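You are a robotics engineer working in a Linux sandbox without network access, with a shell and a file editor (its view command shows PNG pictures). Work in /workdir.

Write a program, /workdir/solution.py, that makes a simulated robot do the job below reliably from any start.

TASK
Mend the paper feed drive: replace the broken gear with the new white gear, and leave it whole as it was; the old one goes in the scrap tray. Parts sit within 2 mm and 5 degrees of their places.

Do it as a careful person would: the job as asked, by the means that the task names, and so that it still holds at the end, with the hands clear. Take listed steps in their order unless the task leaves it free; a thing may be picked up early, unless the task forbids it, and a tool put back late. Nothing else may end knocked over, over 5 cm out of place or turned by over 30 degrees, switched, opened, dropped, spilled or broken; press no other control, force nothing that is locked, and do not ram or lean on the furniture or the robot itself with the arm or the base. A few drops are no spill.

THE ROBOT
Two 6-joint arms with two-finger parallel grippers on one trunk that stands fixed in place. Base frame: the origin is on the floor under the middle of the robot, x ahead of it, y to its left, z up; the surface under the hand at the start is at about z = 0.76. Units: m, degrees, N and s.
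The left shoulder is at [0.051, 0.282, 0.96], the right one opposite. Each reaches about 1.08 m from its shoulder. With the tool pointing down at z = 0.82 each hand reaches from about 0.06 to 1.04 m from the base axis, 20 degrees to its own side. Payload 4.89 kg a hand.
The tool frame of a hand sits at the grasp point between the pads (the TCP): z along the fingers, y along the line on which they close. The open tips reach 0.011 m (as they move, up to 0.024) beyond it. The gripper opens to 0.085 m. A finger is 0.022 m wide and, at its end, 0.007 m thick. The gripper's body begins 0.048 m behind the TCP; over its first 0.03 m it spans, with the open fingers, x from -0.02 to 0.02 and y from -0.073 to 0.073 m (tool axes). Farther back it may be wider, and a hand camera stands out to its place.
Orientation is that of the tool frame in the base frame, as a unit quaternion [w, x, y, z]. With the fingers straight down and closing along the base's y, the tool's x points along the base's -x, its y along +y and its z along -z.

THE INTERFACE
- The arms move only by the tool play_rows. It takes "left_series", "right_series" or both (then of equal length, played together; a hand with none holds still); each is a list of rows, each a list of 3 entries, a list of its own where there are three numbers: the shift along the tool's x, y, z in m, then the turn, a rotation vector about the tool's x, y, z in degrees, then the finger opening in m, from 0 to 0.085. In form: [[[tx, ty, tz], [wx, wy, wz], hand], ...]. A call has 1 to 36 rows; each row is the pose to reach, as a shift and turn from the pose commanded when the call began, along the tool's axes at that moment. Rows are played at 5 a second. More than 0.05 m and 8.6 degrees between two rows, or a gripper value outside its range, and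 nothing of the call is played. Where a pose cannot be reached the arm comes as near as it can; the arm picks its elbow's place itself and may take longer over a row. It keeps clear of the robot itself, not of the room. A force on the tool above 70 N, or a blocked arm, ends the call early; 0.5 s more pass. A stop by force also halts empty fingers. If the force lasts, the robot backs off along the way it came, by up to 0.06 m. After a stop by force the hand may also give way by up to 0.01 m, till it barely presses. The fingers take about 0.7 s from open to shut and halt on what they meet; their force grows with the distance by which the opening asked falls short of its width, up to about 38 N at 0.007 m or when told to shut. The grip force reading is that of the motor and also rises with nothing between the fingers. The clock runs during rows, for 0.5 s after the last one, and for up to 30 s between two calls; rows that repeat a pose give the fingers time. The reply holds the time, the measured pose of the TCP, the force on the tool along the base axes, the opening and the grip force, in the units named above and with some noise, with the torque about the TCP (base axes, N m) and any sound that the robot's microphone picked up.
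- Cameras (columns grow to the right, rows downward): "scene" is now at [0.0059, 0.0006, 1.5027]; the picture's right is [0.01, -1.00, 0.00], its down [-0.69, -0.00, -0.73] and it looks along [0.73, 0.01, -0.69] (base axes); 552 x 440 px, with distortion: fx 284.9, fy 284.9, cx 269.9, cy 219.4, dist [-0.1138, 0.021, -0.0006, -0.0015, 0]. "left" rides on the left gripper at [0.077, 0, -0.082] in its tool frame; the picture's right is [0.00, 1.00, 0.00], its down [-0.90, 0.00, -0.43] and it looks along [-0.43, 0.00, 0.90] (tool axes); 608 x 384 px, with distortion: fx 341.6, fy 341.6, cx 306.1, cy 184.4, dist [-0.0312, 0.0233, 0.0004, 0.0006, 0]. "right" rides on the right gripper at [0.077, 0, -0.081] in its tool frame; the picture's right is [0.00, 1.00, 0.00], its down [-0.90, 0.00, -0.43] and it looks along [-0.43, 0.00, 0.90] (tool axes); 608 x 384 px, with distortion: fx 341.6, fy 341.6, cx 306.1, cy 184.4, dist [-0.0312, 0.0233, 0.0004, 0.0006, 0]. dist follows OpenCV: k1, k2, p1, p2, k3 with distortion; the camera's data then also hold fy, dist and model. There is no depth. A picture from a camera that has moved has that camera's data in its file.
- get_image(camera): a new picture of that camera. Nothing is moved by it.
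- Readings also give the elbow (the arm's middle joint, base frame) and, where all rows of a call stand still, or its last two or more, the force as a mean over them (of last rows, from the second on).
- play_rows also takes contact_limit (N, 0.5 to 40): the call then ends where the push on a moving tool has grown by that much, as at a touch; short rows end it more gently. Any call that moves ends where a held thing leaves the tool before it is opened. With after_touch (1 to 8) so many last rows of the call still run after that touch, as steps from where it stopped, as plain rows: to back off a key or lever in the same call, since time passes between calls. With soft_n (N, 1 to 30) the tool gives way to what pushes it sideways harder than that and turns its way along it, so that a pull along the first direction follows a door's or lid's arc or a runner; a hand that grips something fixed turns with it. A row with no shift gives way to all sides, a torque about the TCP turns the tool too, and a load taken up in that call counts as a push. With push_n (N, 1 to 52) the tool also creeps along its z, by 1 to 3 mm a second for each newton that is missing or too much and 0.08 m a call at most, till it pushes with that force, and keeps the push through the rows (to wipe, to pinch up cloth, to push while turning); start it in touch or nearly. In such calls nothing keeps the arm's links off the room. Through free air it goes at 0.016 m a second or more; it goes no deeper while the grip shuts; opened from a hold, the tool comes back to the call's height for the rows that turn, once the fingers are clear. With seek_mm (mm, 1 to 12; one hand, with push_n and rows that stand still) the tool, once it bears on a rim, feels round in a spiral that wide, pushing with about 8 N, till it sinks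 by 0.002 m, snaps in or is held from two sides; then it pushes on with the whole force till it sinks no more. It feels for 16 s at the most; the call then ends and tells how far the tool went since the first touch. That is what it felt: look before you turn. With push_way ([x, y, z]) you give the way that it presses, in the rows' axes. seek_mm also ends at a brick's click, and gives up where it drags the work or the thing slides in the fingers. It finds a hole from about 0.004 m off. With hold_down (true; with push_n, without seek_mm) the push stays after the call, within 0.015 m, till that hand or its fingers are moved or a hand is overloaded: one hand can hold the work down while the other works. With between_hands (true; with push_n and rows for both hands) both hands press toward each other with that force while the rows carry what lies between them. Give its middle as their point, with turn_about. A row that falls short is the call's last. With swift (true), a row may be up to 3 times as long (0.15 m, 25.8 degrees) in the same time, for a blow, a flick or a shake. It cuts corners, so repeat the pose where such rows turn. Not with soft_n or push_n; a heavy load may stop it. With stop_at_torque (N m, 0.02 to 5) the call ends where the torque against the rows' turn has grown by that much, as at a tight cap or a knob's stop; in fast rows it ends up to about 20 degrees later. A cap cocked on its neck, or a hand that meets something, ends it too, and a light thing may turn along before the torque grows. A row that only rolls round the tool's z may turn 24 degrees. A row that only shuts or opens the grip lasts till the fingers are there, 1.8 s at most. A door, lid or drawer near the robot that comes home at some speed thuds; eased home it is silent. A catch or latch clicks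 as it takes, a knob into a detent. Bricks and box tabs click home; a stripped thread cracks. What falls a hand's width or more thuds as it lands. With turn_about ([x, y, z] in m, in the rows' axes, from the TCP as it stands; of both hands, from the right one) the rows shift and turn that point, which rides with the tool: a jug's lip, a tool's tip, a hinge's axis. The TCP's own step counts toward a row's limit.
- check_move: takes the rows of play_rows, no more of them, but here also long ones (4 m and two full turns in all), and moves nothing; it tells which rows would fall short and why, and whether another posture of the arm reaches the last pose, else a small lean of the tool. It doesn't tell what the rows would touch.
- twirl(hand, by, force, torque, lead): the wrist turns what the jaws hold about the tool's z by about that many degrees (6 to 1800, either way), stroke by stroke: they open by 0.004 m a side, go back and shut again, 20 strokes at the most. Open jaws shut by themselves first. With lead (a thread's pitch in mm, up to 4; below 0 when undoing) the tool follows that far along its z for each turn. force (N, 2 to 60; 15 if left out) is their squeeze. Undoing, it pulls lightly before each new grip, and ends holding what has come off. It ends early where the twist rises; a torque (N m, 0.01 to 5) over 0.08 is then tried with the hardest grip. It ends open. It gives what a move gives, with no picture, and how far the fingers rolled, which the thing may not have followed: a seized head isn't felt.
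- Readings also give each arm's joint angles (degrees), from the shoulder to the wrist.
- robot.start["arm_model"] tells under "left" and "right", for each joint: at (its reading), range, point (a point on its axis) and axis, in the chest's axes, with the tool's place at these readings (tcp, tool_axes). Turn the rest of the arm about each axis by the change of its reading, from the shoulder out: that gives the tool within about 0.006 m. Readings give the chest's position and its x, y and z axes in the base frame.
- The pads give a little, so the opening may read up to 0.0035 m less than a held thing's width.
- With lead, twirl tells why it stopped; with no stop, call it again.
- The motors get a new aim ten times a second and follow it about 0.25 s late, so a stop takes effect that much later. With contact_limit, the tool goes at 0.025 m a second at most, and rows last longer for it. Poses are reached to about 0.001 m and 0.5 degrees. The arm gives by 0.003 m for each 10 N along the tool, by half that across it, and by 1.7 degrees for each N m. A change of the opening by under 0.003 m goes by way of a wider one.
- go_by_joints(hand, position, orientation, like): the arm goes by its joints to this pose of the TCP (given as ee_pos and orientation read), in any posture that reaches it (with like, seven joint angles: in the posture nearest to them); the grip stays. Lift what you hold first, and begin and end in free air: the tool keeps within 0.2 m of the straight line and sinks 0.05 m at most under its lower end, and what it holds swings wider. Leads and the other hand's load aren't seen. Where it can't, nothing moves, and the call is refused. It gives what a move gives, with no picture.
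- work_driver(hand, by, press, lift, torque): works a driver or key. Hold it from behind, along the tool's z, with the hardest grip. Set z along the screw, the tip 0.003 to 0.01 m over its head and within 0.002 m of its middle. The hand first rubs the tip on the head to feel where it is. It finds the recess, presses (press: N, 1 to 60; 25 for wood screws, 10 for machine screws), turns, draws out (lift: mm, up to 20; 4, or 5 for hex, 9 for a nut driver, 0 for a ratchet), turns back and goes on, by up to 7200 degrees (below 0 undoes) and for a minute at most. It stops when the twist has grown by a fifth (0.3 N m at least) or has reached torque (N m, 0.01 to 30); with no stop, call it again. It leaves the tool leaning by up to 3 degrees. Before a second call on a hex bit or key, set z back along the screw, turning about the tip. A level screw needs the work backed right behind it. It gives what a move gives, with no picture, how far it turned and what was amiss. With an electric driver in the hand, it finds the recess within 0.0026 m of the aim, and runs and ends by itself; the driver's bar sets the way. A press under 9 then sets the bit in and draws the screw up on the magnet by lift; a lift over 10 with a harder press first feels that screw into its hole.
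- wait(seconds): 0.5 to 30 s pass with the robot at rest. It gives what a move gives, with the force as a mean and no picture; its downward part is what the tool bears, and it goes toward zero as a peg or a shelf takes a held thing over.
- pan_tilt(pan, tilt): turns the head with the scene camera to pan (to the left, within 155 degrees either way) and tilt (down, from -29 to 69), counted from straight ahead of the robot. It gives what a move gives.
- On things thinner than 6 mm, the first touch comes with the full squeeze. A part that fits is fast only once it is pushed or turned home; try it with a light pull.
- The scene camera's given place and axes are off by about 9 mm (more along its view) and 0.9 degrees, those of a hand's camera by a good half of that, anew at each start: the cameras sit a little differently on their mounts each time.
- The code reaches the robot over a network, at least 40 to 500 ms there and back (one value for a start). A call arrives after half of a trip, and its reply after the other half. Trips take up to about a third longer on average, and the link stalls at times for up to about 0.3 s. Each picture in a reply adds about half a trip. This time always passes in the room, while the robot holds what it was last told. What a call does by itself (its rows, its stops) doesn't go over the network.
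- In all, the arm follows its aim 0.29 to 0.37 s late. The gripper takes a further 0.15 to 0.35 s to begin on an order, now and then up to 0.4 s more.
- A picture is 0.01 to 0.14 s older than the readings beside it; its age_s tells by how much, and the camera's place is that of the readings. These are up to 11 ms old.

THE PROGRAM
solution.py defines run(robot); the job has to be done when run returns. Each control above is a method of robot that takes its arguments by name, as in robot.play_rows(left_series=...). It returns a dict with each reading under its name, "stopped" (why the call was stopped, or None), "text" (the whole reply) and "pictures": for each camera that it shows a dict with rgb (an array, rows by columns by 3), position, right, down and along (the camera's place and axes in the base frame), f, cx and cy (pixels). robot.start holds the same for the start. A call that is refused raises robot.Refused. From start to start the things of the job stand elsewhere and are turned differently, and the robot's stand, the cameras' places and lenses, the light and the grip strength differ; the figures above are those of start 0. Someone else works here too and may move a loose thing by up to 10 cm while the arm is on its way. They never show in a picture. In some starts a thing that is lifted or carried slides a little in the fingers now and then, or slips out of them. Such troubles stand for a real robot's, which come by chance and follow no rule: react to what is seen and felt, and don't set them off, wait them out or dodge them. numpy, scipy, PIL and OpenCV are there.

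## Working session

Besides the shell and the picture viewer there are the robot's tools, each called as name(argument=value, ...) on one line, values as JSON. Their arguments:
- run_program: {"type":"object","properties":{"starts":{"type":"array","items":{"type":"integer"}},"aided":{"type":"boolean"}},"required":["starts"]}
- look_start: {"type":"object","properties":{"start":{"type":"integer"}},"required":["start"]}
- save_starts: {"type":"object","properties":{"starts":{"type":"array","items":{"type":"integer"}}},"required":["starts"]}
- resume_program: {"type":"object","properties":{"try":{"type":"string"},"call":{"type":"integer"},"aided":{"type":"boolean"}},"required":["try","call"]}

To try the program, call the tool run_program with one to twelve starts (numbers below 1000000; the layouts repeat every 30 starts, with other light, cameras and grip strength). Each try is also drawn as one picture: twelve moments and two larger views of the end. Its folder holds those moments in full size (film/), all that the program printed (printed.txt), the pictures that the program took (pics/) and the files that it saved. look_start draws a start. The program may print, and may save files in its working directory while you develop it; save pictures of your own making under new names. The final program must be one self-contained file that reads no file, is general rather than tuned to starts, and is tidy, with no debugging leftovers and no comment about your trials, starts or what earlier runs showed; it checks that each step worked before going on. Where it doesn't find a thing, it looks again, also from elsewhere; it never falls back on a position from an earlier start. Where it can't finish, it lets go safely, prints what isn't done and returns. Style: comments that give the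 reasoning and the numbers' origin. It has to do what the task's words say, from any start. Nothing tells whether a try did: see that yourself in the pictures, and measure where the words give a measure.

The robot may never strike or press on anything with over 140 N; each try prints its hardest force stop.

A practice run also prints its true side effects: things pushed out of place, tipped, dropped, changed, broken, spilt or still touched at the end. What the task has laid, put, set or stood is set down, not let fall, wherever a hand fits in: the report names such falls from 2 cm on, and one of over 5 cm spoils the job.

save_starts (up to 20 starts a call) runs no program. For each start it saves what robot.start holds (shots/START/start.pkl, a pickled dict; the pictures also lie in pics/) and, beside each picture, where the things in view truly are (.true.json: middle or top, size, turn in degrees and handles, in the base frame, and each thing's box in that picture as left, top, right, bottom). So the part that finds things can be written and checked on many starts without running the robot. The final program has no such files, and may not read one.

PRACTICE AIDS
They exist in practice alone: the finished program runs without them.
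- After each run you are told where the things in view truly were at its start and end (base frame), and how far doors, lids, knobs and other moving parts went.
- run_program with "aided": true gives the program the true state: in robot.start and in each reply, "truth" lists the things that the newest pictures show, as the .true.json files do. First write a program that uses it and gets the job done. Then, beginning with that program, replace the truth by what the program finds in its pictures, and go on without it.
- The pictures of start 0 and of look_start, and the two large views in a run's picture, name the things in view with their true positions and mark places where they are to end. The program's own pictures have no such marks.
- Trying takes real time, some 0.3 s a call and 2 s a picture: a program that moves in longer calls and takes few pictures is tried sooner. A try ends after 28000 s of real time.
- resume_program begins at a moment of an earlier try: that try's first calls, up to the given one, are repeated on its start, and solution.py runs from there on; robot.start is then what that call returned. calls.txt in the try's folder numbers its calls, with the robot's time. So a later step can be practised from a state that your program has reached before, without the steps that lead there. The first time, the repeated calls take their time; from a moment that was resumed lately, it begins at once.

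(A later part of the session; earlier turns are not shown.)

run_program(starts=[149,150,151,152,153,154,155,156,157,158,178,179], aided=true)

```text
start 149: the program ran to its end; ended at 262 s after 108 calls; force stops 0; side effects: none; picture: runs/039_start149/film.png
truly, at the start (base frame, m): black gear middle [0.84, -0.007, 0.81], turned -90.0 degrees; white gear middle [0.727, 0.202, 0.777], turned -103.0 degrees; blue gear middle [0.84, -0.062, 0.816], turned -90.0 degrees; clear gear cover middle [0.84, -0.03, 0.82], turned -90.0 degrees; broken gear middle [0.84, -0.034, 0.814], turned -90.0 degrees; scrap tray top [0.769, -0.224, 0.764], turned -57.0 degrees; gear peg board middle [0.773, 0.231, 0.768], turned -103.0 degrees; scrap tray middle [0.769, -0.224, 0.772], turned -57.0 degrees
truly, at the end (base frame, m): black gear middle [0.84, -0.007, 0.81], turned -90.0 degrees; white gear middle [0.84, -0.034, 0.814], turned -105.0 degrees; blue gear middle [0.84, -0.063, 0.816], turned -90.0 degrees; clear gear cover middle [0.84, -0.03, 0.82], turned -90.0 degrees; broken gear middle [0.768, -0.224, 0.775], turned -88.0 degrees; scrap tray top [0.769, -0.224, 0.764], turned -57.0 degrees

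start 150: the program ran to its end; ended at 135 s after 57 calls; force stops 0; side effects: none; picture: runs/039_start150/film.png
truly, at the start (base frame, m): black gear middle [0.79, 0.043, 0.81], turned -90.0 degrees; white gear middle [0.672, 0.172, 0.777], turned -71.0 degrees; blue gear middle [0.79, -0.012, 0.816], turned -90.0 degrees; clear gear cover middle [0.79, 0.02, 0.82], turned -90.0 degrees; broken gear middle [0.79, 0.016, 0.814], turned -90.0 degrees; scrap tray top [0.721, -0.245, 0.764], turned -92.0 degrees; scrap tray middle [0.721, -0.245, 0.772], turned -92.0 degrees; gear peg board middle [0.695, 0.22, 0.768], turned -71.0 degrees; printer module middle [0.908, -0.319, 0.779], turned 88.0 degrees; small module board middle [0.927, -0.319, 0.786], turned 88.0 degrees; leaflet middle [0.98, 0.199, 0.893], turned -98.0 degrees; printer module middle [0.909, -0.399, 0.779], turned 88.0 degrees
truly, at the end (base frame, m): black gear middle [0.79, 0.043, 0.81], turned -90.0 degrees; white gear middle [0.671, 0.169, 0.777], turned -72.0 degrees; blue gear middle [0.648, 0.241, 0.779], turned -74.0 degrees; clear gear cover middle [0.672, 0.019, 0.778], turned -90.0 degrees; broken gear middle [0.79, 0.016, 0.814], turned -90.0 degrees; scrap tray top [0.721, -0.245, 0.764], turned -92.0 degrees
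Stopping, because there is nowhere to set the blue gear down. Not done: take the blue gear off, scrap the broken gear, fit the white gear, refit the blue gear, refit the cover, check the scrap tray.

start 151: the program ran to its end; ended at 321 s after 124 calls; force stops 0; side effects: none; picture: runs/039_start151/film.png
truly, at the start (base frame, m): black gear middle [0.74, 0.143, 0.81], turned -90.0 degrees; white gear middle [0.669, 0.334, 0.777], turned -68.0 degrees; blue gear middle [0.74, 0.088, 0.816], turned -90.0 degrees; clear gear cover middle [0.74, 0.12, 0.82], turned -90.0 degrees; broken gear middle [0.74, 0.116, 0.814], turned -90.0 degrees; scrap tray top [0.647, -0.141, 0.764], turned -112.0 degrees; gear peg board middle [0.69, 0.383, 0.768], turned -68.0 degrees; scrap tray middle [0.647, -0.141, 0.772], turned -112.0 degrees; leaflet middle [0.934, 0.281, 0.893], turned -92.0 degrees; printer module middle [0.858, -0.219, 0.779], turned 88.0 degrees; small module board middle [0.877, -0.219, 0.786], turned 88.0 degrees
truly, at the end (base frame, m): black gear middle [0.74, 0.143, 0.81], turned -90.0 degrees; white gear middle [0.74, 0.117, 0.814], turned -76.0 degrees; blue gear middle [0.74, 0.088, 0.816], turned -90.0 degrees; clear gear cover middle [0.74, 0.12, 0.82], turned -90.0 degrees; broken gear middle [0.647, -0.139, 0.775], turned -86.0 degrees; scrap tray top [0.647, -0.141, 0.764], turned -112.0 degrees; gear peg board middle [0.689, 0.384, 0.768], turned -68.0 degrees

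start 152: the program ran to its end; ended at 499 s after 223 calls; force stops 0; side effects: none; picture: runs/039_start152/film.png
truly, at the start (base frame, m): black gear middle [0.84, -0.007, 0.81], turned -90.0 degrees; white gear middle [0.74, 0.186, 0.777], turned -78.0 degrees; blue gear middle [0.84, -0.062, 0.816], turned -90.0 degrees; clear gear cover middle [0.84, -0.03, 0.82], turned -90.0 degrees; broken gear middle [0.84, -0.034, 0.814], turned -90.0 degrees; scrap tray top [0.786, -0.324, 0.764], turned -109.0 degrees; scrap tray middle [0.786, -0.324, 0.772], turned -109.0 degrees; gear peg board middle [0.769, 0.231, 0.768], turned -78.0 degrees
truly, at the end (base frame, m): black gear middle [0.84, -0.007, 0.81], turned -90.0 degrees; white gear middle [0.84, -0.033, 0.814], turned -179.0 degrees; blue gear middle [0.84, -0.063, 0.816], turned -91.0 degrees; clear gear cover middle [0.84, -0.03, 0.82], turned -90.0 degrees; broken gear middle [0.785, -0.324, 0.775], turned -94.0 degrees; scrap tray top [0.786, -0.324, 0.764], turned -109.0 degrees

start 153: the program ran to its end; ended at 266 s after 108 calls; force stops 0; side effects: none; picture: runs/039_start153/film.png
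truly, at the start (base frame, m): black gear middle [0.79, 0.143, 0.81], turned -90.0 degrees; white gear middle [0.689, 0.349, 0.777], turned -90.0 degrees; blue gear middle [0.79, 0.088, 0.816], turned -90.0 degrees; clear gear cover middle [0.79, 0.12, 0.82], turned -90.0 degrees; broken gear middle [0.79, 0.116, 0.814], turned -90.0 degrees; scrap tray top [0.699, 0.119, 0.767], turned 0.0 degrees; gear peg board middle [0.728, 0.387, 0.768], turned -90.0 degrees; scrap tray middle [0.698, 0.119, 0.775], turned 0.0 degrees
truly, at the end (base frame, m): black gear middle [0.79, 0.143, 0.81], turned -90.0 degrees; white gear middle [0.79, 0.116, 0.814], turned -91.0 degrees; blue gear middle [0.79, 0.087, 0.816], turned -89.0 degrees; clear gear cover middle [0.79, 0.12, 0.82], turned -90.0 degrees; broken gear middle [0.695, 0.119, 0.778], turned -89.0 degrees; scrap tray top [0.699, 0.119, 0.767], turned 0.0 degrees; gear peg board middle [0.727, 0.387, 0.768], turned -91.0 degrees

start 154: the program ran to its end; ended at 230 s after 108 calls; force stops 0; side effects: none; picture: runs/039_start154/film.png
truly, at the start (base frame, m): black gear middle [0.84, -0.007, 0.81], turned -90.0 degrees; white gear middle [0.735, 0.212, 0.777], turned -120.0 degrees; blue gear middle [0.84, -0.062, 0.816], turned -90.0 degrees; clear gear cover middle [0.84, -0.03, 0.82], turned -90.0 degrees; broken gear middle [0.84, -0.034, 0.814], turned -90.0 degrees; scrap tray top [0.737, -0.04, 0.767], turned -129.0 degrees; gear peg board middle [0.788, 0.226, 0.768], turned -120.0 degrees; scrap tray middle [0.736, -0.04, 0.775], turned -129.0 degrees; printer module middle [0.958, -0.369, 0.779], turned 88.0 degrees; small module board middle [0.977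, -0.369, 0.786], turned 88.0 degrees
truly, at the end (base frame, m): black gear middle [0.84, -0.007, 0.81], turned -90.0 degrees; white gear middle [0.84, -0.034, 0.814], turned -120.0 degrees; blue gear middle [0.84, -0.063, 0.816], turned -101.0 degrees; clear gear cover middle [0.84, -0.03, 0.82], turned -90.0 degrees; broken gear middle [0.734, -0.04, 0.778], turned -83.0 degrees; scrap tray top [0.737, -0.04, 0.767], turned -129.0 degrees

start 155: the program ran to its end; ended at 241 s after 111 calls; force stops 0; side effects: none; picture: runs/039_start155/film.png
truly, at the start (base frame, m): black gear middle [0.79, -0.007, 0.81], turned -90.0 degrees; white gear middle [0.628, 0.17, 0.777], turned -93.0 degrees; blue gear middle [0.79, -0.062, 0.816], turned -90.0 degrees; clear gear cover middle [0.79, -0.03, 0.82], turned -90.0 degrees; broken gear middle [0.79, -0.034, 0.814], turned -90.0 degrees; scrap tray top [0.692, -0.289, 0.764], turned -70.0 degrees; gear peg board middle [0.668, 0.206, 0.768], turned -93.0 degrees; scrap tray middle [0.692, -0.289, 0.772], turned -70.0 degrees; leaflet middle [0.944, 0.081, 0.893], turned -88.0 degrees
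truly, at the end (base frame, m): black gear middle [0.79, -0.007, 0.81], turned -90.0 degrees; white gear middle [0.79, -0.033, 0.814], turned -90.0 degrees; blue gear middle [0.79, -0.063, 0.816], turned -89.0 degrees; clear gear cover middle [0.79, -0.03, 0.82], turned -90.0 degrees; broken gear middle [0.692, -0.289, 0.775], turned -85.0 degrees; scrap tray top [0.692, -0.289, 0.764], turned -70.0 degrees; scrap tray middle [0.692, -0.289, 0.772], turned -70.0 degrees

start 156: the program ran to its end; ended at 280 s after 105 calls; force stops 0; side effects: none; picture: runs/039_start156/film.png
truly, at the start (base frame, m): black gear middle [0.79, 0.143, 0.81], turned -90.0 degrees; white gear middle [0.677, 0.357, 0.777], turned -94.0 degrees; blue gear middle [0.79, 0.088, 0.816], turned -90.0 degrees; clear gear cover middle [0.79, 0.12, 0.82], turned -90.0 degrees; broken gear middle [0.79, 0.116, 0.814], turned -90.0 degrees; scrap tray top [0.695, 0.033, 0.767], turned 58.0 degrees; gear peg board middle [0.718, 0.392, 0.768], turned -94.0 degrees; scrap tray middle [0.695, 0.033, 0.775], turned 58.0 degrees
truly, at the end (base frame, m): black gear middle [0.79, 0.143, 0.81], turned -90.0 degrees; white gear middle [0.79, 0.116, 0.814], turned -90.0 degrees; blue gear middle [0.79, 0.088, 0.817], turned -96.0 degrees; clear gear cover middle [0.79, 0.12, 0.82], turned -90.0 degrees; broken gear middle [0.693, 0.034, 0.778], turned -91.0 degrees; scrap tray top [0.695, 0.033, 0.767], turned 58.0 degrees; gear peg board middle [0.72, 0.392, 0.768], turned -93.0 degrees

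start 157: the program ran to its end; ended at 270 s after 107 calls; force stops 0; side effects: none; picture: runs/039_start157/film.png
truly, at the start (base frame, m): black gear middle [0.84, 0.143, 0.81], turned -90.0 degrees; white gear middle [0.716, 0.352, 0.777], turned -108.0 degrees; blue gear middle [0.84, 0.088, 0.816], turned -90.0 degrees; clear gear cover middle [0.84, 0.12, 0.82], turned -90.0 degrees; broken gear middle [0.84, 0.116, 0.814], turned -90.0 degrees; scrap tray top [0.745, -0.08, 0.764], turned -94.0 degrees; gear peg board middle [0.764, 0.376, 0.768], turned -108.0 degrees; scrap tray middle [0.745, -0.08, 0.772], turned -94.0 degrees; leaflet middle [1.023, 0.257, 0.893], turned -82.0 degrees
truly, at the end (base frame, m): black gear middle [0.84, 0.143, 0.81], turned -90.0 degrees; white gear middle [0.84, 0.117, 0.814], turned -105.0 degrees; blue gear middle [0.84, 0.088, 0.816], turned -90.0 degrees; clear gear cover middle [0.84, 0.12, 0.82], turned -90.0 degrees; broken gear middle [0.745, -0.08, 0.775], turned -95.0 degrees; scrap tray top [0.745, -0.08, 0.764], turned -94.0 degrees; gear peg board middle [0.763, 0.378, 0.768], turned -108.0 degrees

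start 158: the program ran to its end; ended at 255 s after 115 calls; force stops 0; side effects: none; picture: runs/039_start158/film.png
truly, at the start (base frame, m): black gear middle [0.74, 0.143, 0.81], turned -90.0 degrees; white gear middle [0.645, 0.377, 0.777], turned -123.0 degrees; blue gear middle [0.74, 0.088, 0.816], turned -90.0 degrees; clear gear cover middle [0.74, 0.12, 0.82], turned -90.0 degrees; broken gear middle [0.74, 0.116, 0.814], turned -90.0 degrees; scrap tray top [0.725, -0.111, 0.764], turned -105.0 degrees; gear peg board middle [0.698, 0.388, 0.768], turned -123.0 degrees; scrap tray middle [0.725, -0.111, 0.772], turned -105.0 degrees; printer module middle [0.858, -0.219, 0.779], turned 88.0 degrees; small module board middle [0.877, -0.219, 0.786], turned 88.0 degrees; leaflet middle [0.926, 0.323, 0.893], turned -86.0 degrees; printer module middle [0.859, -0.299, 0.779], turned 88.0 degrees
truly, at the end (base frame, m): black gear middle [0.74, 0.143, 0.81], turned -90.0 degrees; white gear middle [0.74, 0.116, 0.814], turned -121.0 degrees; blue gear middle [0.74, 0.088, 0.816], turned -89.0 degrees; clear gear cover middle [0.74, 0.12, 0.82], turned -90.0 degrees; broken gear middle [0.724, -0.113, 0.775], turned -91.0 degrees; scrap tray top [0.725, -0.111, 0.764], turned -105.0 degrees; gear peg board middle [0.698, 0.388, 0.768], turned -123.0 degrees

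start 178: the program ran to its end; ended at 294 s after 113 calls; force stops 0; side effects: none; picture: runs/039_start178/film.png
truly, at the start (base frame, m): black gear middle [0.79, -0.007, 0.81], turned -90.0 degrees; white gear middle [0.682, 0.181, 0.777], turned -104.0 degrees; blue gear middle [0.79, -0.062, 0.816], turned -90.0 degrees; clear gear cover middle [0.79, -0.03, 0.82], turned -90.0 degrees; broken gear middle [0.79, -0.034, 0.814], turned -90.0 degrees; scrap tray top [0.828, -0.217, 0.764], turned -68.0 degrees; gear peg board middle [0.728, 0.208, 0.768], turned -104.0 degrees; scrap tray middle [0.828, -0.217, 0.772], turned -68.0 degrees; printer module middle [0.908, -0.369, 0.779], turned 88.0 degrees; small module board middle [0.927, -0.369, 0.786], turned 88.0 degrees
truly, at the end (base frame, m): black gear middle [0.79, -0.007, 0.81], turned -90.0 degrees; white gear middle [0.79, -0.034, 0.814], turned -106.0 degrees; blue gear middle [0.79, -0.062, 0.816], turned -91.0 degrees; clear gear cover middle [0.79, -0.03, 0.82], turned -90.0 degrees; broken gear middle [0.828, -0.218, 0.775], turned -83.0 degrees; scrap tray top [0.828, -0.217, 0.764], turned -68.0 degrees

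start 179: the program ran to its end; ended at 258 s after 107 calls; force stops 0; side effects: none; picture: runs/039_start179/film.png
truly, at the start (base frame, m): black gear middle [0.84, -0.007, 0.81], turned -90.0 degrees; white gear middle [0.727, 0.202, 0.777], turned -103.0 degrees; blue gear middle [0.84, -0.062, 0.816], turned -90.0 degrees; clear gear cover middle [0.84, -0.03, 0.82], turned -90.0 degrees; broken gear middle [0.84, -0.034, 0.814], turned -90.0 degrees; scrap tray top [0.769, -0.224, 0.764], turned -57.0 degrees; gear peg board middle [0.773, 0.231, 0.768], turned -103.0 degrees; scrap tray middle [0.769, -0.224, 0.772], turned -57.0 degrees; printer module middle [0.958, -0.369, 0.779], turned 88.0 degrees; small module board middle [0.977, -0.369, 0.786], turned 88.0 degrees; printer module middle [0.959, -0.449, 0.779], turned 88.0 degrees; small module board middle [0.978, -0.45, 0.786], turned 88.0 degrees
truly, at the end (base frame, m): black gear middle [0.84, -0.007, 0.81], turned -90.0 degrees; white gear middle [0.84, -0.034, 0.814], turned -105.0 degrees; blue gear middle [0.84, -0.062, 0.816], turned -89.0 degrees; clear gear cover middle [0.84, -0.03, 0.82], turned -90.0 degrees; broken gear middle [0.77, -0.223, 0.775], turned -88.0 degrees; scrap tray top [0.769, -0.224, 0.764], turned -57.0 degrees
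```

```bash
cd /workdir; grep '^##' runs/039*/debug.txt | grep -v Done | cut -c1-170; echo; sed -n '/Done: take the cover/,$p' runs/039_start150/debug.txt | cut -c1-220; grep -v '^    ' runs/039_start150/debug.txt | head -14 | cut -c1-200
```

```text
runs/039_start150/debug.txt:## Going on from a fresh look: the blue gear did not go home.
runs/039_start150/debug.txt:## Stopping, because there is nowhere to set the blue gear down. Not done: take the blue gear off, scrap the broken gear, fit the white gear, 
runs/039_start151/debug.txt:## Going on from a fresh look: the cover slipped out of the fingers.
runs/039_start152/debug.txt:## Going on from a fresh look: the white gear slipped out of the fingers.
runs/039_start152/debug.txt:## Going on from a fresh look: the white gear slipped out of the fingers.
runs/039_start152/debug.txt:## Going on from a fresh look: the cover slipped out of the fingers.

## Done: take the cover off.
PLAN blue gear right h90 Goal lean-0 roll-0 rho0 [-0.0 -0.0 23.2] w44/57 0.3s
    39 r travel take t78 8 [790.4  -9.9 869.7] h90 e [-0.3  2.4 -0.5] F [-0.4  0.6  0.1] w57.3
  pic 15 standing blue gear [790.7 -11.9 803.0] yaw -0.2 tilt 0.0 share 0.89 step [0.0 0.4 0.0 0.0 0.0 0.0] err [0.7 0.1 0.5] true tilt 0 yaw 0.0 0.2s
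    41 r take bring t81 11 [790.6 -11.0 824.5] h90 e [-0.1  0.9 -1.7] F [-0.7 -0.1 -1.7] w57.3
    42 r align take t82 2 [790.4 -11.0 825.7] h90 e [-0.3  0.9 -0.5] F [-0.2 -0.4 -0.6] w57.3
    43 r spread take t84 3 [790.2 -11.0 826.1] h90 e [-0.5  0.9 -0.1] F [ 0.7 -0.7  0.8] w44.0
    44 r take bring t86 5 [790.1 -11.1 838.3] h90 e [-0.6  0.8  0.1] F [ 0.0 -0.2 -0.8] w44.0
    45 r take bring t88 6 [790.2 -11.2 869.8] h90 e [-0.5  0.7 -0.4] F [-0.3  0.2 -0.7] w43.0
    46 r travel put t92 19 [645.3 244.7 832.8] h94 e [-0.5 -0.4 -0.3] F [-0.4 -0.2 -0.1] w43.0
  pic 16 held blue gear [646.1 243.9 817.1] yaw 4.1 tilt 0.1 share 0.88 step [ 0.7 -0.0  7.4 -0.3  0.1  0.0] err [1.1 0.9 0.6] true tilt 0 yaw 15.0 0.4s
  pic 16 refine peg board [696.7 220.0 766.0] yaw 108.8 tilt 0.0 [-1.5 -1.9  0.0  0.0  0.0 -0.4] err [1.7 0.0] true tilt 0 yaw 19.0
    48 r lower put t97 13 [647.4 244.8 797.1] h94 e [-0.1  0.2  0.4] F [-0.1  0.2 -0.1] w43.0
    49 r lower put t99 14 [647.6 245.0 788.2] h94 e [ 0.1  0.4 10.5] F [0.2 1.1 0.6] w43.0 stopped in row 11 (right hand): the force on the tool changed by as mu
    50 r lower put t117 3 [647.7 244.5 788.3] h93 e [ 0.1 -0.5  0.1] F [1.1 5.6 6.8] w43.0 the right tool went since the first touch: [0.0003, -0.0003, 0.0001]
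    51 r lower put t118 5 [647.7 244.1 788.3] h93 e [ 0.0 -0.4  9.6] F [-0.5  1.5  1.1] w43.0 stopped in row 4 (right hand): the force on the tool changed by as muc
  pic 17 held blue gear [648.8 243.0 772.6] yaw 3.5 tilt 3.0 share 0.62 step [ 0.4 -0.3  0.0  1.0  2.6 -0.0] err [ 1.5 -0.2  1.1] true tilt 1 yaw 15.0 0.4s
    53 r put bring t121 9 [647.6 242.4 825.4] h94 e [-0.1 -1.7 -0.3] F [ 0.3  0.0 -0.5] w43.0
## Going on from a fresh look: the blue gear did not go home.
## Stopping, because there is nowhere to set the blue gear down. Not done: take the blue gear off, scrap the broken gear, fit the white gear, refit the blue gear, refit the cover, check the scrap tray.
    54 r withdraw run t126 22 [647.4 242.7 788.3] h94 e [-0.3 -1.4 24.4] F [1.2 0.1 1.0] w43.0 stopped in row 16 (right hand): the force on the tool changed by as mu
    55 r spread let_go t127 3 [648.3 241.4 788.2] h94 e [ 0.9 -1.3 -0.1] F [ 0.1 -0.7 -0.1] w56.9
    56 r let_go withdraw t130 8 [648.0 241.3 832.5] h94 e [ 0.6 -1.2  0.2] F [-0.9 -0.6  0.2] w56.9
    57 r travel park t135 24 [ 497.8 -500.1 1080.0] h-0 e [-2.2 -0.1  0.0] F [ 0.8  0.2 -0.5] w84.7
  spot drive 0.71 [786.5  17.6 802.0] yaw 0.0 tilt 0.0 
  spot drive 0.74 [784.3  16.8 802.0] yaw -0.1 tilt 0.0 
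  CAL 4 [ 2.1  3.8 -3.2 -0.1  0.0 -0.0] [790.1  19.9 802.0] yaw 0.3 tilt 0.0 share 0.79 2.3s
  CAL 4 [ 2.3 -4.7  4.7  0.1  0.2  0.0] [790.8  20.2 802.0] yaw -0.2 tilt 0.0 share 0.77 2.2s
  spot scrap tray 0.00 None 
  spot scrap tray 0.78 [ 721.0 -246.4  764.0] yaw 178.3 tilt 0.0 err [-0.0 -1.4] true tilt 0 yaw -2.0
  spot scrap tray 0.85 [ 721.0 -244.6  764.0] yaw -2.3 tilt 0.0 err [0.0 0.4] true tilt 0 yaw -2.0
  spot peg board 0.89 [696.7 217.9 766.0] yaw 19.9 tilt 0.0 err [ 1.7 -2.1] true tilt 0 yaw 19.0
  spot peg board 0.95 [694.4 220.8 766.0] yaw 109.2 tilt 0.0 err [-0.6  0.8] true tilt 0 yaw 19.0
  spot peg board 0.00 None 
## Done: find the things.
PLAN cover right h90 Stand lean-0 roll-0 rho0 [-0.0 -0.0 25.5] w54/67 0.1s
  pic 12 standing cover [790.5  20.0 802.0] yaw -0.3 tilt 0.0 share 0.65 step [-0.3 -0.2  0.0  0.0 -0.0 -0.2] err [0.5 0.0 0.0] true tilt 0 yaw 0.0 0.4s
  pic 13 held cover [672.1  21.2 802.0] yaw -0.1 tilt 0.4 share 0.89 step [ 0.5  0.3  0.4 -0.3 -0.3  0.3] err [ 1.0  0.3 -0.0] true tilt 0 yaw 0.0 0.3s
```

```bash
cd /workdir; sed -n '/Done: scrap/,/Done: fit the white/p' runs/039_start152/debug.txt | grep -v 'spot\|travel views\|align' | cut -c1-190 | head -70
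```

```text
## Done: scrap the broken gear.
PLAN white gear right h86 Goal lean5 roll0 rho5 [ 0.4  1.4 26.2] w39/52 0.2s
    63 r travel take t134 17 [738.4 180.1 834.5] h87 e [-2.0 -0.1 -1.6] F [1.1 0.8 0.4] w51.9
  pic 20 standing white gear [741.0 185.6 766.0] yaw -168.5 tilt 0.0 share 0.94 step [-0.2  0.0  0.0  0.0  0.0  0.0] err [ 1.0 -0.4 -0.0] true tilt 0 yaw 11.0 0.2s
    65 r take bring t137 11 [740.9 184.1 791.4] h87 e [ 0.0  0.0 -0.8] F [-0.3  0.3 -0.8] w51.9
    66 r spread take t139 3 [740.9 184.1 791.6] h87 e [ 0.0  0.0 -0.6] F [-0.4 -0.3 -0.3] w38.9
    67 r take bring t141 5 [740.8 184.2 803.1] h87 e [-0.1  0.1 -1.1] F [ 0.2  0.2 -0.2] w38.9
    68 r take bring t143 6 [741.1 184.4 836.1] h87 e [ 0.2  0.3 -0.1] F [-0.4  0.1  0.2] w38.9
## Going on from a fresh look: the white gear slipped out of the fingers.
  pic 21 glimpses white gear [[751.0, 44.0, 795.0], [843.0, 48.0, 795.0], [819.0, 16.0, 795.0]] [0.75, 0.047, 0.772] 0.1s
  pic 24 identify white gear [748.9  53.7 781.7] yaw 2.1 tilt 143.3 share 0.91 step [  58.4  -50.7   21.7  -20.9 -166.1  -55.6] err [0.4 0.3 0.8] true tilt 143 yaw 87.0 1.3s
PLAN white gear none 0.2s
PLAN white gear right h92 Stand lean9 roll-8 rho-135 [ 0.0 13.1 -3.9] w39/52 1.4s
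    78 r travel take t167 8 [741.5  38.3 835.2] h92 e [-0.5  0.1 -0.2] F [-0.1  0.0 -0.6] w52.4
  pic 25 standing white gear [748.9  53.7 781.7] yaw 2.1 tilt 143.3 share 1.00 step [0.0 0.0 0.0 0.0 0.0 0.0] err [0.4 0.3 0.8] true tilt 143 yaw 87.0 0.0s
    80 r take bring t170 11 [747.0  46.4 792.9] h92 e [-0.8  1.1  0.5] F [0.5 0.5 1.0] w52.4
    82 r spread take t173 3 [747.7  45.0 791.8] h92 e [-0.1 -0.3 -0.6] F [-0.2 -0.3 -0.5] w39.1
    83 r take bring t175 5 [748.5  44.7 803.1] h92 e [ 0.7 -0.6 -1.3] F [ 0.4 -0.4 -0.4] w39.1
    84 r take bring t177 6 [748.0  45.0 834.6] h92 e [ 0.2 -0.3 -1.8] F [0.1 0.4 0.4] w39.1
    85 r travel put t184 33 [ 690.4 -167.4  829.8] h-90 e [-0.2 -0.5 -0.9] F [ 0.3 -0.1 -0.9] w38.7
  pic 26 held white gear [ 691.0 -154.0  818.0] yaw 178.9 tilt 72.8 share 0.42 step [-0.6 -3.4  3.9  8.1 -0.9  0.1] err [ 1.2  5.6 -2.8] true tilt 64 yaw -85.0 0.4s
    87 r lower put t188 13 [ 690.6 -166.1  790.7] h-90 e [-0.0  0.8 -1.0] F [-0.5 -0.3  0.1] w38.7
    88 r lower put t190 14 [ 690.7 -166.0  784.7] h-90 e [ 0.1  0.9 12.0] F [ 0.1 -0.7  0.4] w38.7 stopped in row 6 (right hand): the force on the tool changed by as muc
    89 r spread let_go t192 3 [ 690.7 -166.0  784.7] h-90 e [0.0 0.0 0.0] F [-0.3  0.5  0.6] w51.8
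    90 r let_go put t194 8 [ 689.9 -208.2  799.3] h-90 e [-0.7 -0.8 -0.2] F [-0.9 -0.3  0.3] w51.8
  pic 27 placed white gear [ 693.5 -160.8  770.5] yaw -179.8 tilt 63.9 share 0.00 step [-2.8 -2.0 -4.5 -0.8  0.6 -0.0] err [ 2.4 15.1  4.4] true tilt 0 yaw -88.0 0.2s
  pic 28 glimpses white gear [[679.0, -160.0, 795.0], [595.0, -240.0, 795.0]] [0.691, -0.166, 0.771] 0.1s
  pic 31 identify white gear [ 691.7 -166.7  780.1] yaw -0.0 tilt 179.6 share 0.71 step [  -1.0    9.2   -5.8    0.3 -151.6   96.7] err [ 0.6 -0.6 -1.9] true tilt 0 yaw -88.0 1.1s
PLAN white gear none 0.2s
PLAN white gear right h-60 Stand lean40 roll0 rho-140 [ -6.0 -10.3  -5.0] w39/52 1.1s
    100 r travel take t219 24 [ 670.8 -133.5  818.8] h-60 e [-0.8 -1.4 -0.2] F [-0.4 -0.5 -0.1] w51.8
  pic 32 standing white gear [ 691.7 -166.7  780.1] yaw -0.0 tilt 179.6 share 1.00 step [0.0 0.0 0.0 0.0 0.0 0.0] err [ 0.6 -0.6 -1.9] true tilt 0 yaw -88.0 0.0s
    102 r take bring t222 11 [ 684.6 -158.1  785.4] h-60 e [-1.1 -1.7  0.3] F [-0.4 -0.2  1.1] w51.8
    104 r spread take t225 3 [ 685.4 -157.1  785.3] h-60 e [-0.3 -0.7  0.2] F [-0.6  0.2 -0.1] w39.0
    105 r take bring t227 5 [ 685.4 -156.4  797.4] h-60 e [-0.3 -0.0  0.3] F [-0.8  0.3  0.2] w39.0
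    106 r take bring t229 6 [ 686.7 -156.5  829.0] h-60 e [ 1.0 -0.1 -0.1] F [ 0.4  0.1 -0.2] w39.0
    107 r travel put t234 21 [ 691.3 -167.4  830.6] h-90 e [0.7 0.2 0.3] F [-0.9 -0.1  0.2] w39.0
  pic 33 held white gear [ 691.8 -157.3  824.3] yaw 12.9 tilt 70.0 share 0.45 step [-0.6 -2.1  2.2 -0.9 -1.8  0.0] err [0.4 4.0 2.1] true tilt 110 yaw -78.0 0.4s
    109 r lower put t238 13 [ 690.2 -167.3  791.0] h-90 e [-0.4  0.3 -0.3] F [0.1 0.1 0.7] w39.0
    110 r lower put t240 14 [ 690.6 -167.3  783.5] h-90 e [-0.0  0.3 11.2] F [0.8 0.3 1.2] w39.0 stopped in row 8 (right hand): the force on the tool changed by as muc
    111 r spread let_go t242 3 [ 690.5 -167.3  783.5] h-90 e [-0.1  0.0  0.0] F [-0.4 -0.2  0.5] w52.1
    112 r let_go put t244 8 [ 690.8 -208.8  799.7] h-90 e [ 0.2 -0.2  1.1] F [-0.2  0.0  0.1] w52.1
  pic 34 placed white gear [ 694.6 -164.7  771.1] yaw 11.6 tilt 69.6 share 0.00 step [ 4.0 -1.1 -7.0  0.2 -0.5 -0.0] err [ 0.5 21.6  2.9] true tilt 143 yaw -60.0 0.2s
  pic 35 glimpses white gear [[688.0, -173.0, 795.0], [596.0, -245.0, 795.0]] [0.694, -0.176, 0.772] 0.1s
  pic 38 identify white gear [ 695.7 -183.4  782.5] yaw 1.7 tilt 143.6 share 0.89 step [ -3.5 -16.4 -20.6 -72.9  15.5 -19.5] err [ 0.5 -1.0  1.6] true tilt 143 yaw -60.0 1.4s
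PLAN white gear none 0.1s
PLAN white gear right h-76 Stand lean29 roll2 rho-115 [ -3.4 -12.8   3.1] w39/52 1.8s
    122 r travel take t270 26 [ 687.8 -151.1  827.4] h-76 e [1.7 0.1 1.0] F [-0.2 -0.3  0.1] w52.1
  pic 39 standing white gear [ 695.7 -183.4  782.5] yaw 1.7 tilt 143.6 share 1.00 step [0.0 0.0 0.0 0.0 0.0 0.0] err [ 0.5 -1.0  1.6] true tilt 143 yaw -60.0 0.0s
    124 r take bring t273 11 [ 693.0 -171.2  788.7] h-76 e [0.5 0.1 0.9] F [ 0.2 -0.2 -0.6] w52.1
    125 r spread take t275 3 [ 693.0 -171.2  788.7] h-76 e [0.5 0.1 0.9] F [ 0.5 -0.6  0.5] w38.9
    126 r take bring t277 5 [ 693.2 -171.0  800.0] h-76 e [0.7 0.3 0.2] F [-0.3 -0.5  0.0] w38.9
    127 r take bring t279 6 [ 691.8 -171.4  831.7] h-76 e [-0.7 -0.1 -0.1] F [-0.1  0.2 -0.7] w38.9
    128 r travel put t283 19 [ 690.2 -164.9  825.0] h-90 e [-0.4 -0.3 -0.4] F [-0.5  0.1 -0.1] w38.9
  pic 40 held white gear [ 690.9 -163.3  817.9] yaw 9.4 tilt 45.8 share 0.52 step [-1.3 -7.5 -1.5 -0.5  1.6  0.0] err [ 1.2 -7.4  3.6] true tilt 45 yaw 253.0 0.4s
    130 r lower put t288 15 [ 690.2 -158.6  782.4] h-89 e [ 0.3 -0.3  0.3] F [0.8 0.6 2.7] w38.9
    131 r lower put t289 14 [ 690.4 -158.4  781.9] h-89 e [ 0.5 -0.1 18.8] F [ 0.5 -0.6  0.2] w38.9 stopped in row 4 (right hand): the force on the tool changed by as muc
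    132 r spread let_go t291 3 [ 690.5 -158.5  782.1] h-90 e [ 0.1 -0.1  0.2] F [0.0 0.6 4.4] w52.0
    133 r let_go put t293 8 [ 690.6 -200.4  795.7] h-90 e [-0.0 -0.6 -1.0] F [0.0 0.7 0.7] w52.0
  pic 41 placed white gear [ 689.0 -158.9  768.6] yaw 11.7 tilt 44.2 share 0.00 step [-1.3  3.3 -5.9  0.9 -2.0 -0.0] err [-1.3  1.7  5.5] true tilt 0 yaw 249.0 0.2s
  pic 42 glimpses white gear [[680.0, -155.0, 795.0]] [0.69, -0.153, 0.771] 0.1s
  pic 45 identify white gear [ 690.6 -152.1  761.5] yaw 0.0 tilt 0.1 share 0.92 step [  2.8  12.5  -6.0  45.3  -6.4 -13.9] err [0.5 0.9 1.5] true tilt 0 yaw 249.0 1.3s
PLAN white gear right h90 Goal lean0 roll-0 rho0 [-0.0 -0.0 26.3] w39/52 0.2s
    143 r travel take t314 7 [ 689.0 -153.2  831.8] h90 e [-1.4 -1.0  0.0] F [ 0.8 -0.3 -0.3] w52.2
  pic 46 standing white gear [ 691.6 -153.3  760.9] yaw 0.0 tilt 0.6 share 0.98 step [ 1.0 -1.2 -0.5 -0.6  0.1 -0.0] err [ 1.6 -0.2  0.9] true tilt 0 yaw 249.0 0.2s
    146 r take bring t318 11 [ 691.4 -152.8  787.2] h90 e [-0.1  0.3 -0.0] F [ 0.7 -0.5  0.7] w52.2
    147 r spread take t320 3 [ 691.4 -152.8  787.2] h90 e [-0.1  0.3 -0.0] F [ 0.1 -0.1 -0.7] w39.1
    148 r take bring t322 5 [ 692.1 -152.8  799.6] h90 e [0.6 0.3 0.4] F [ 0.3  0.6 -0.5] w39.1
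    149 r take bring t324 6 [ 691.7 -153.2  831.3] h90 e [ 0.2 -0.1  0.1] F [ 0.0 -0.7  0.4] w39.1
## Going on from a fresh look: the white gear slipped out of the fingers.
```

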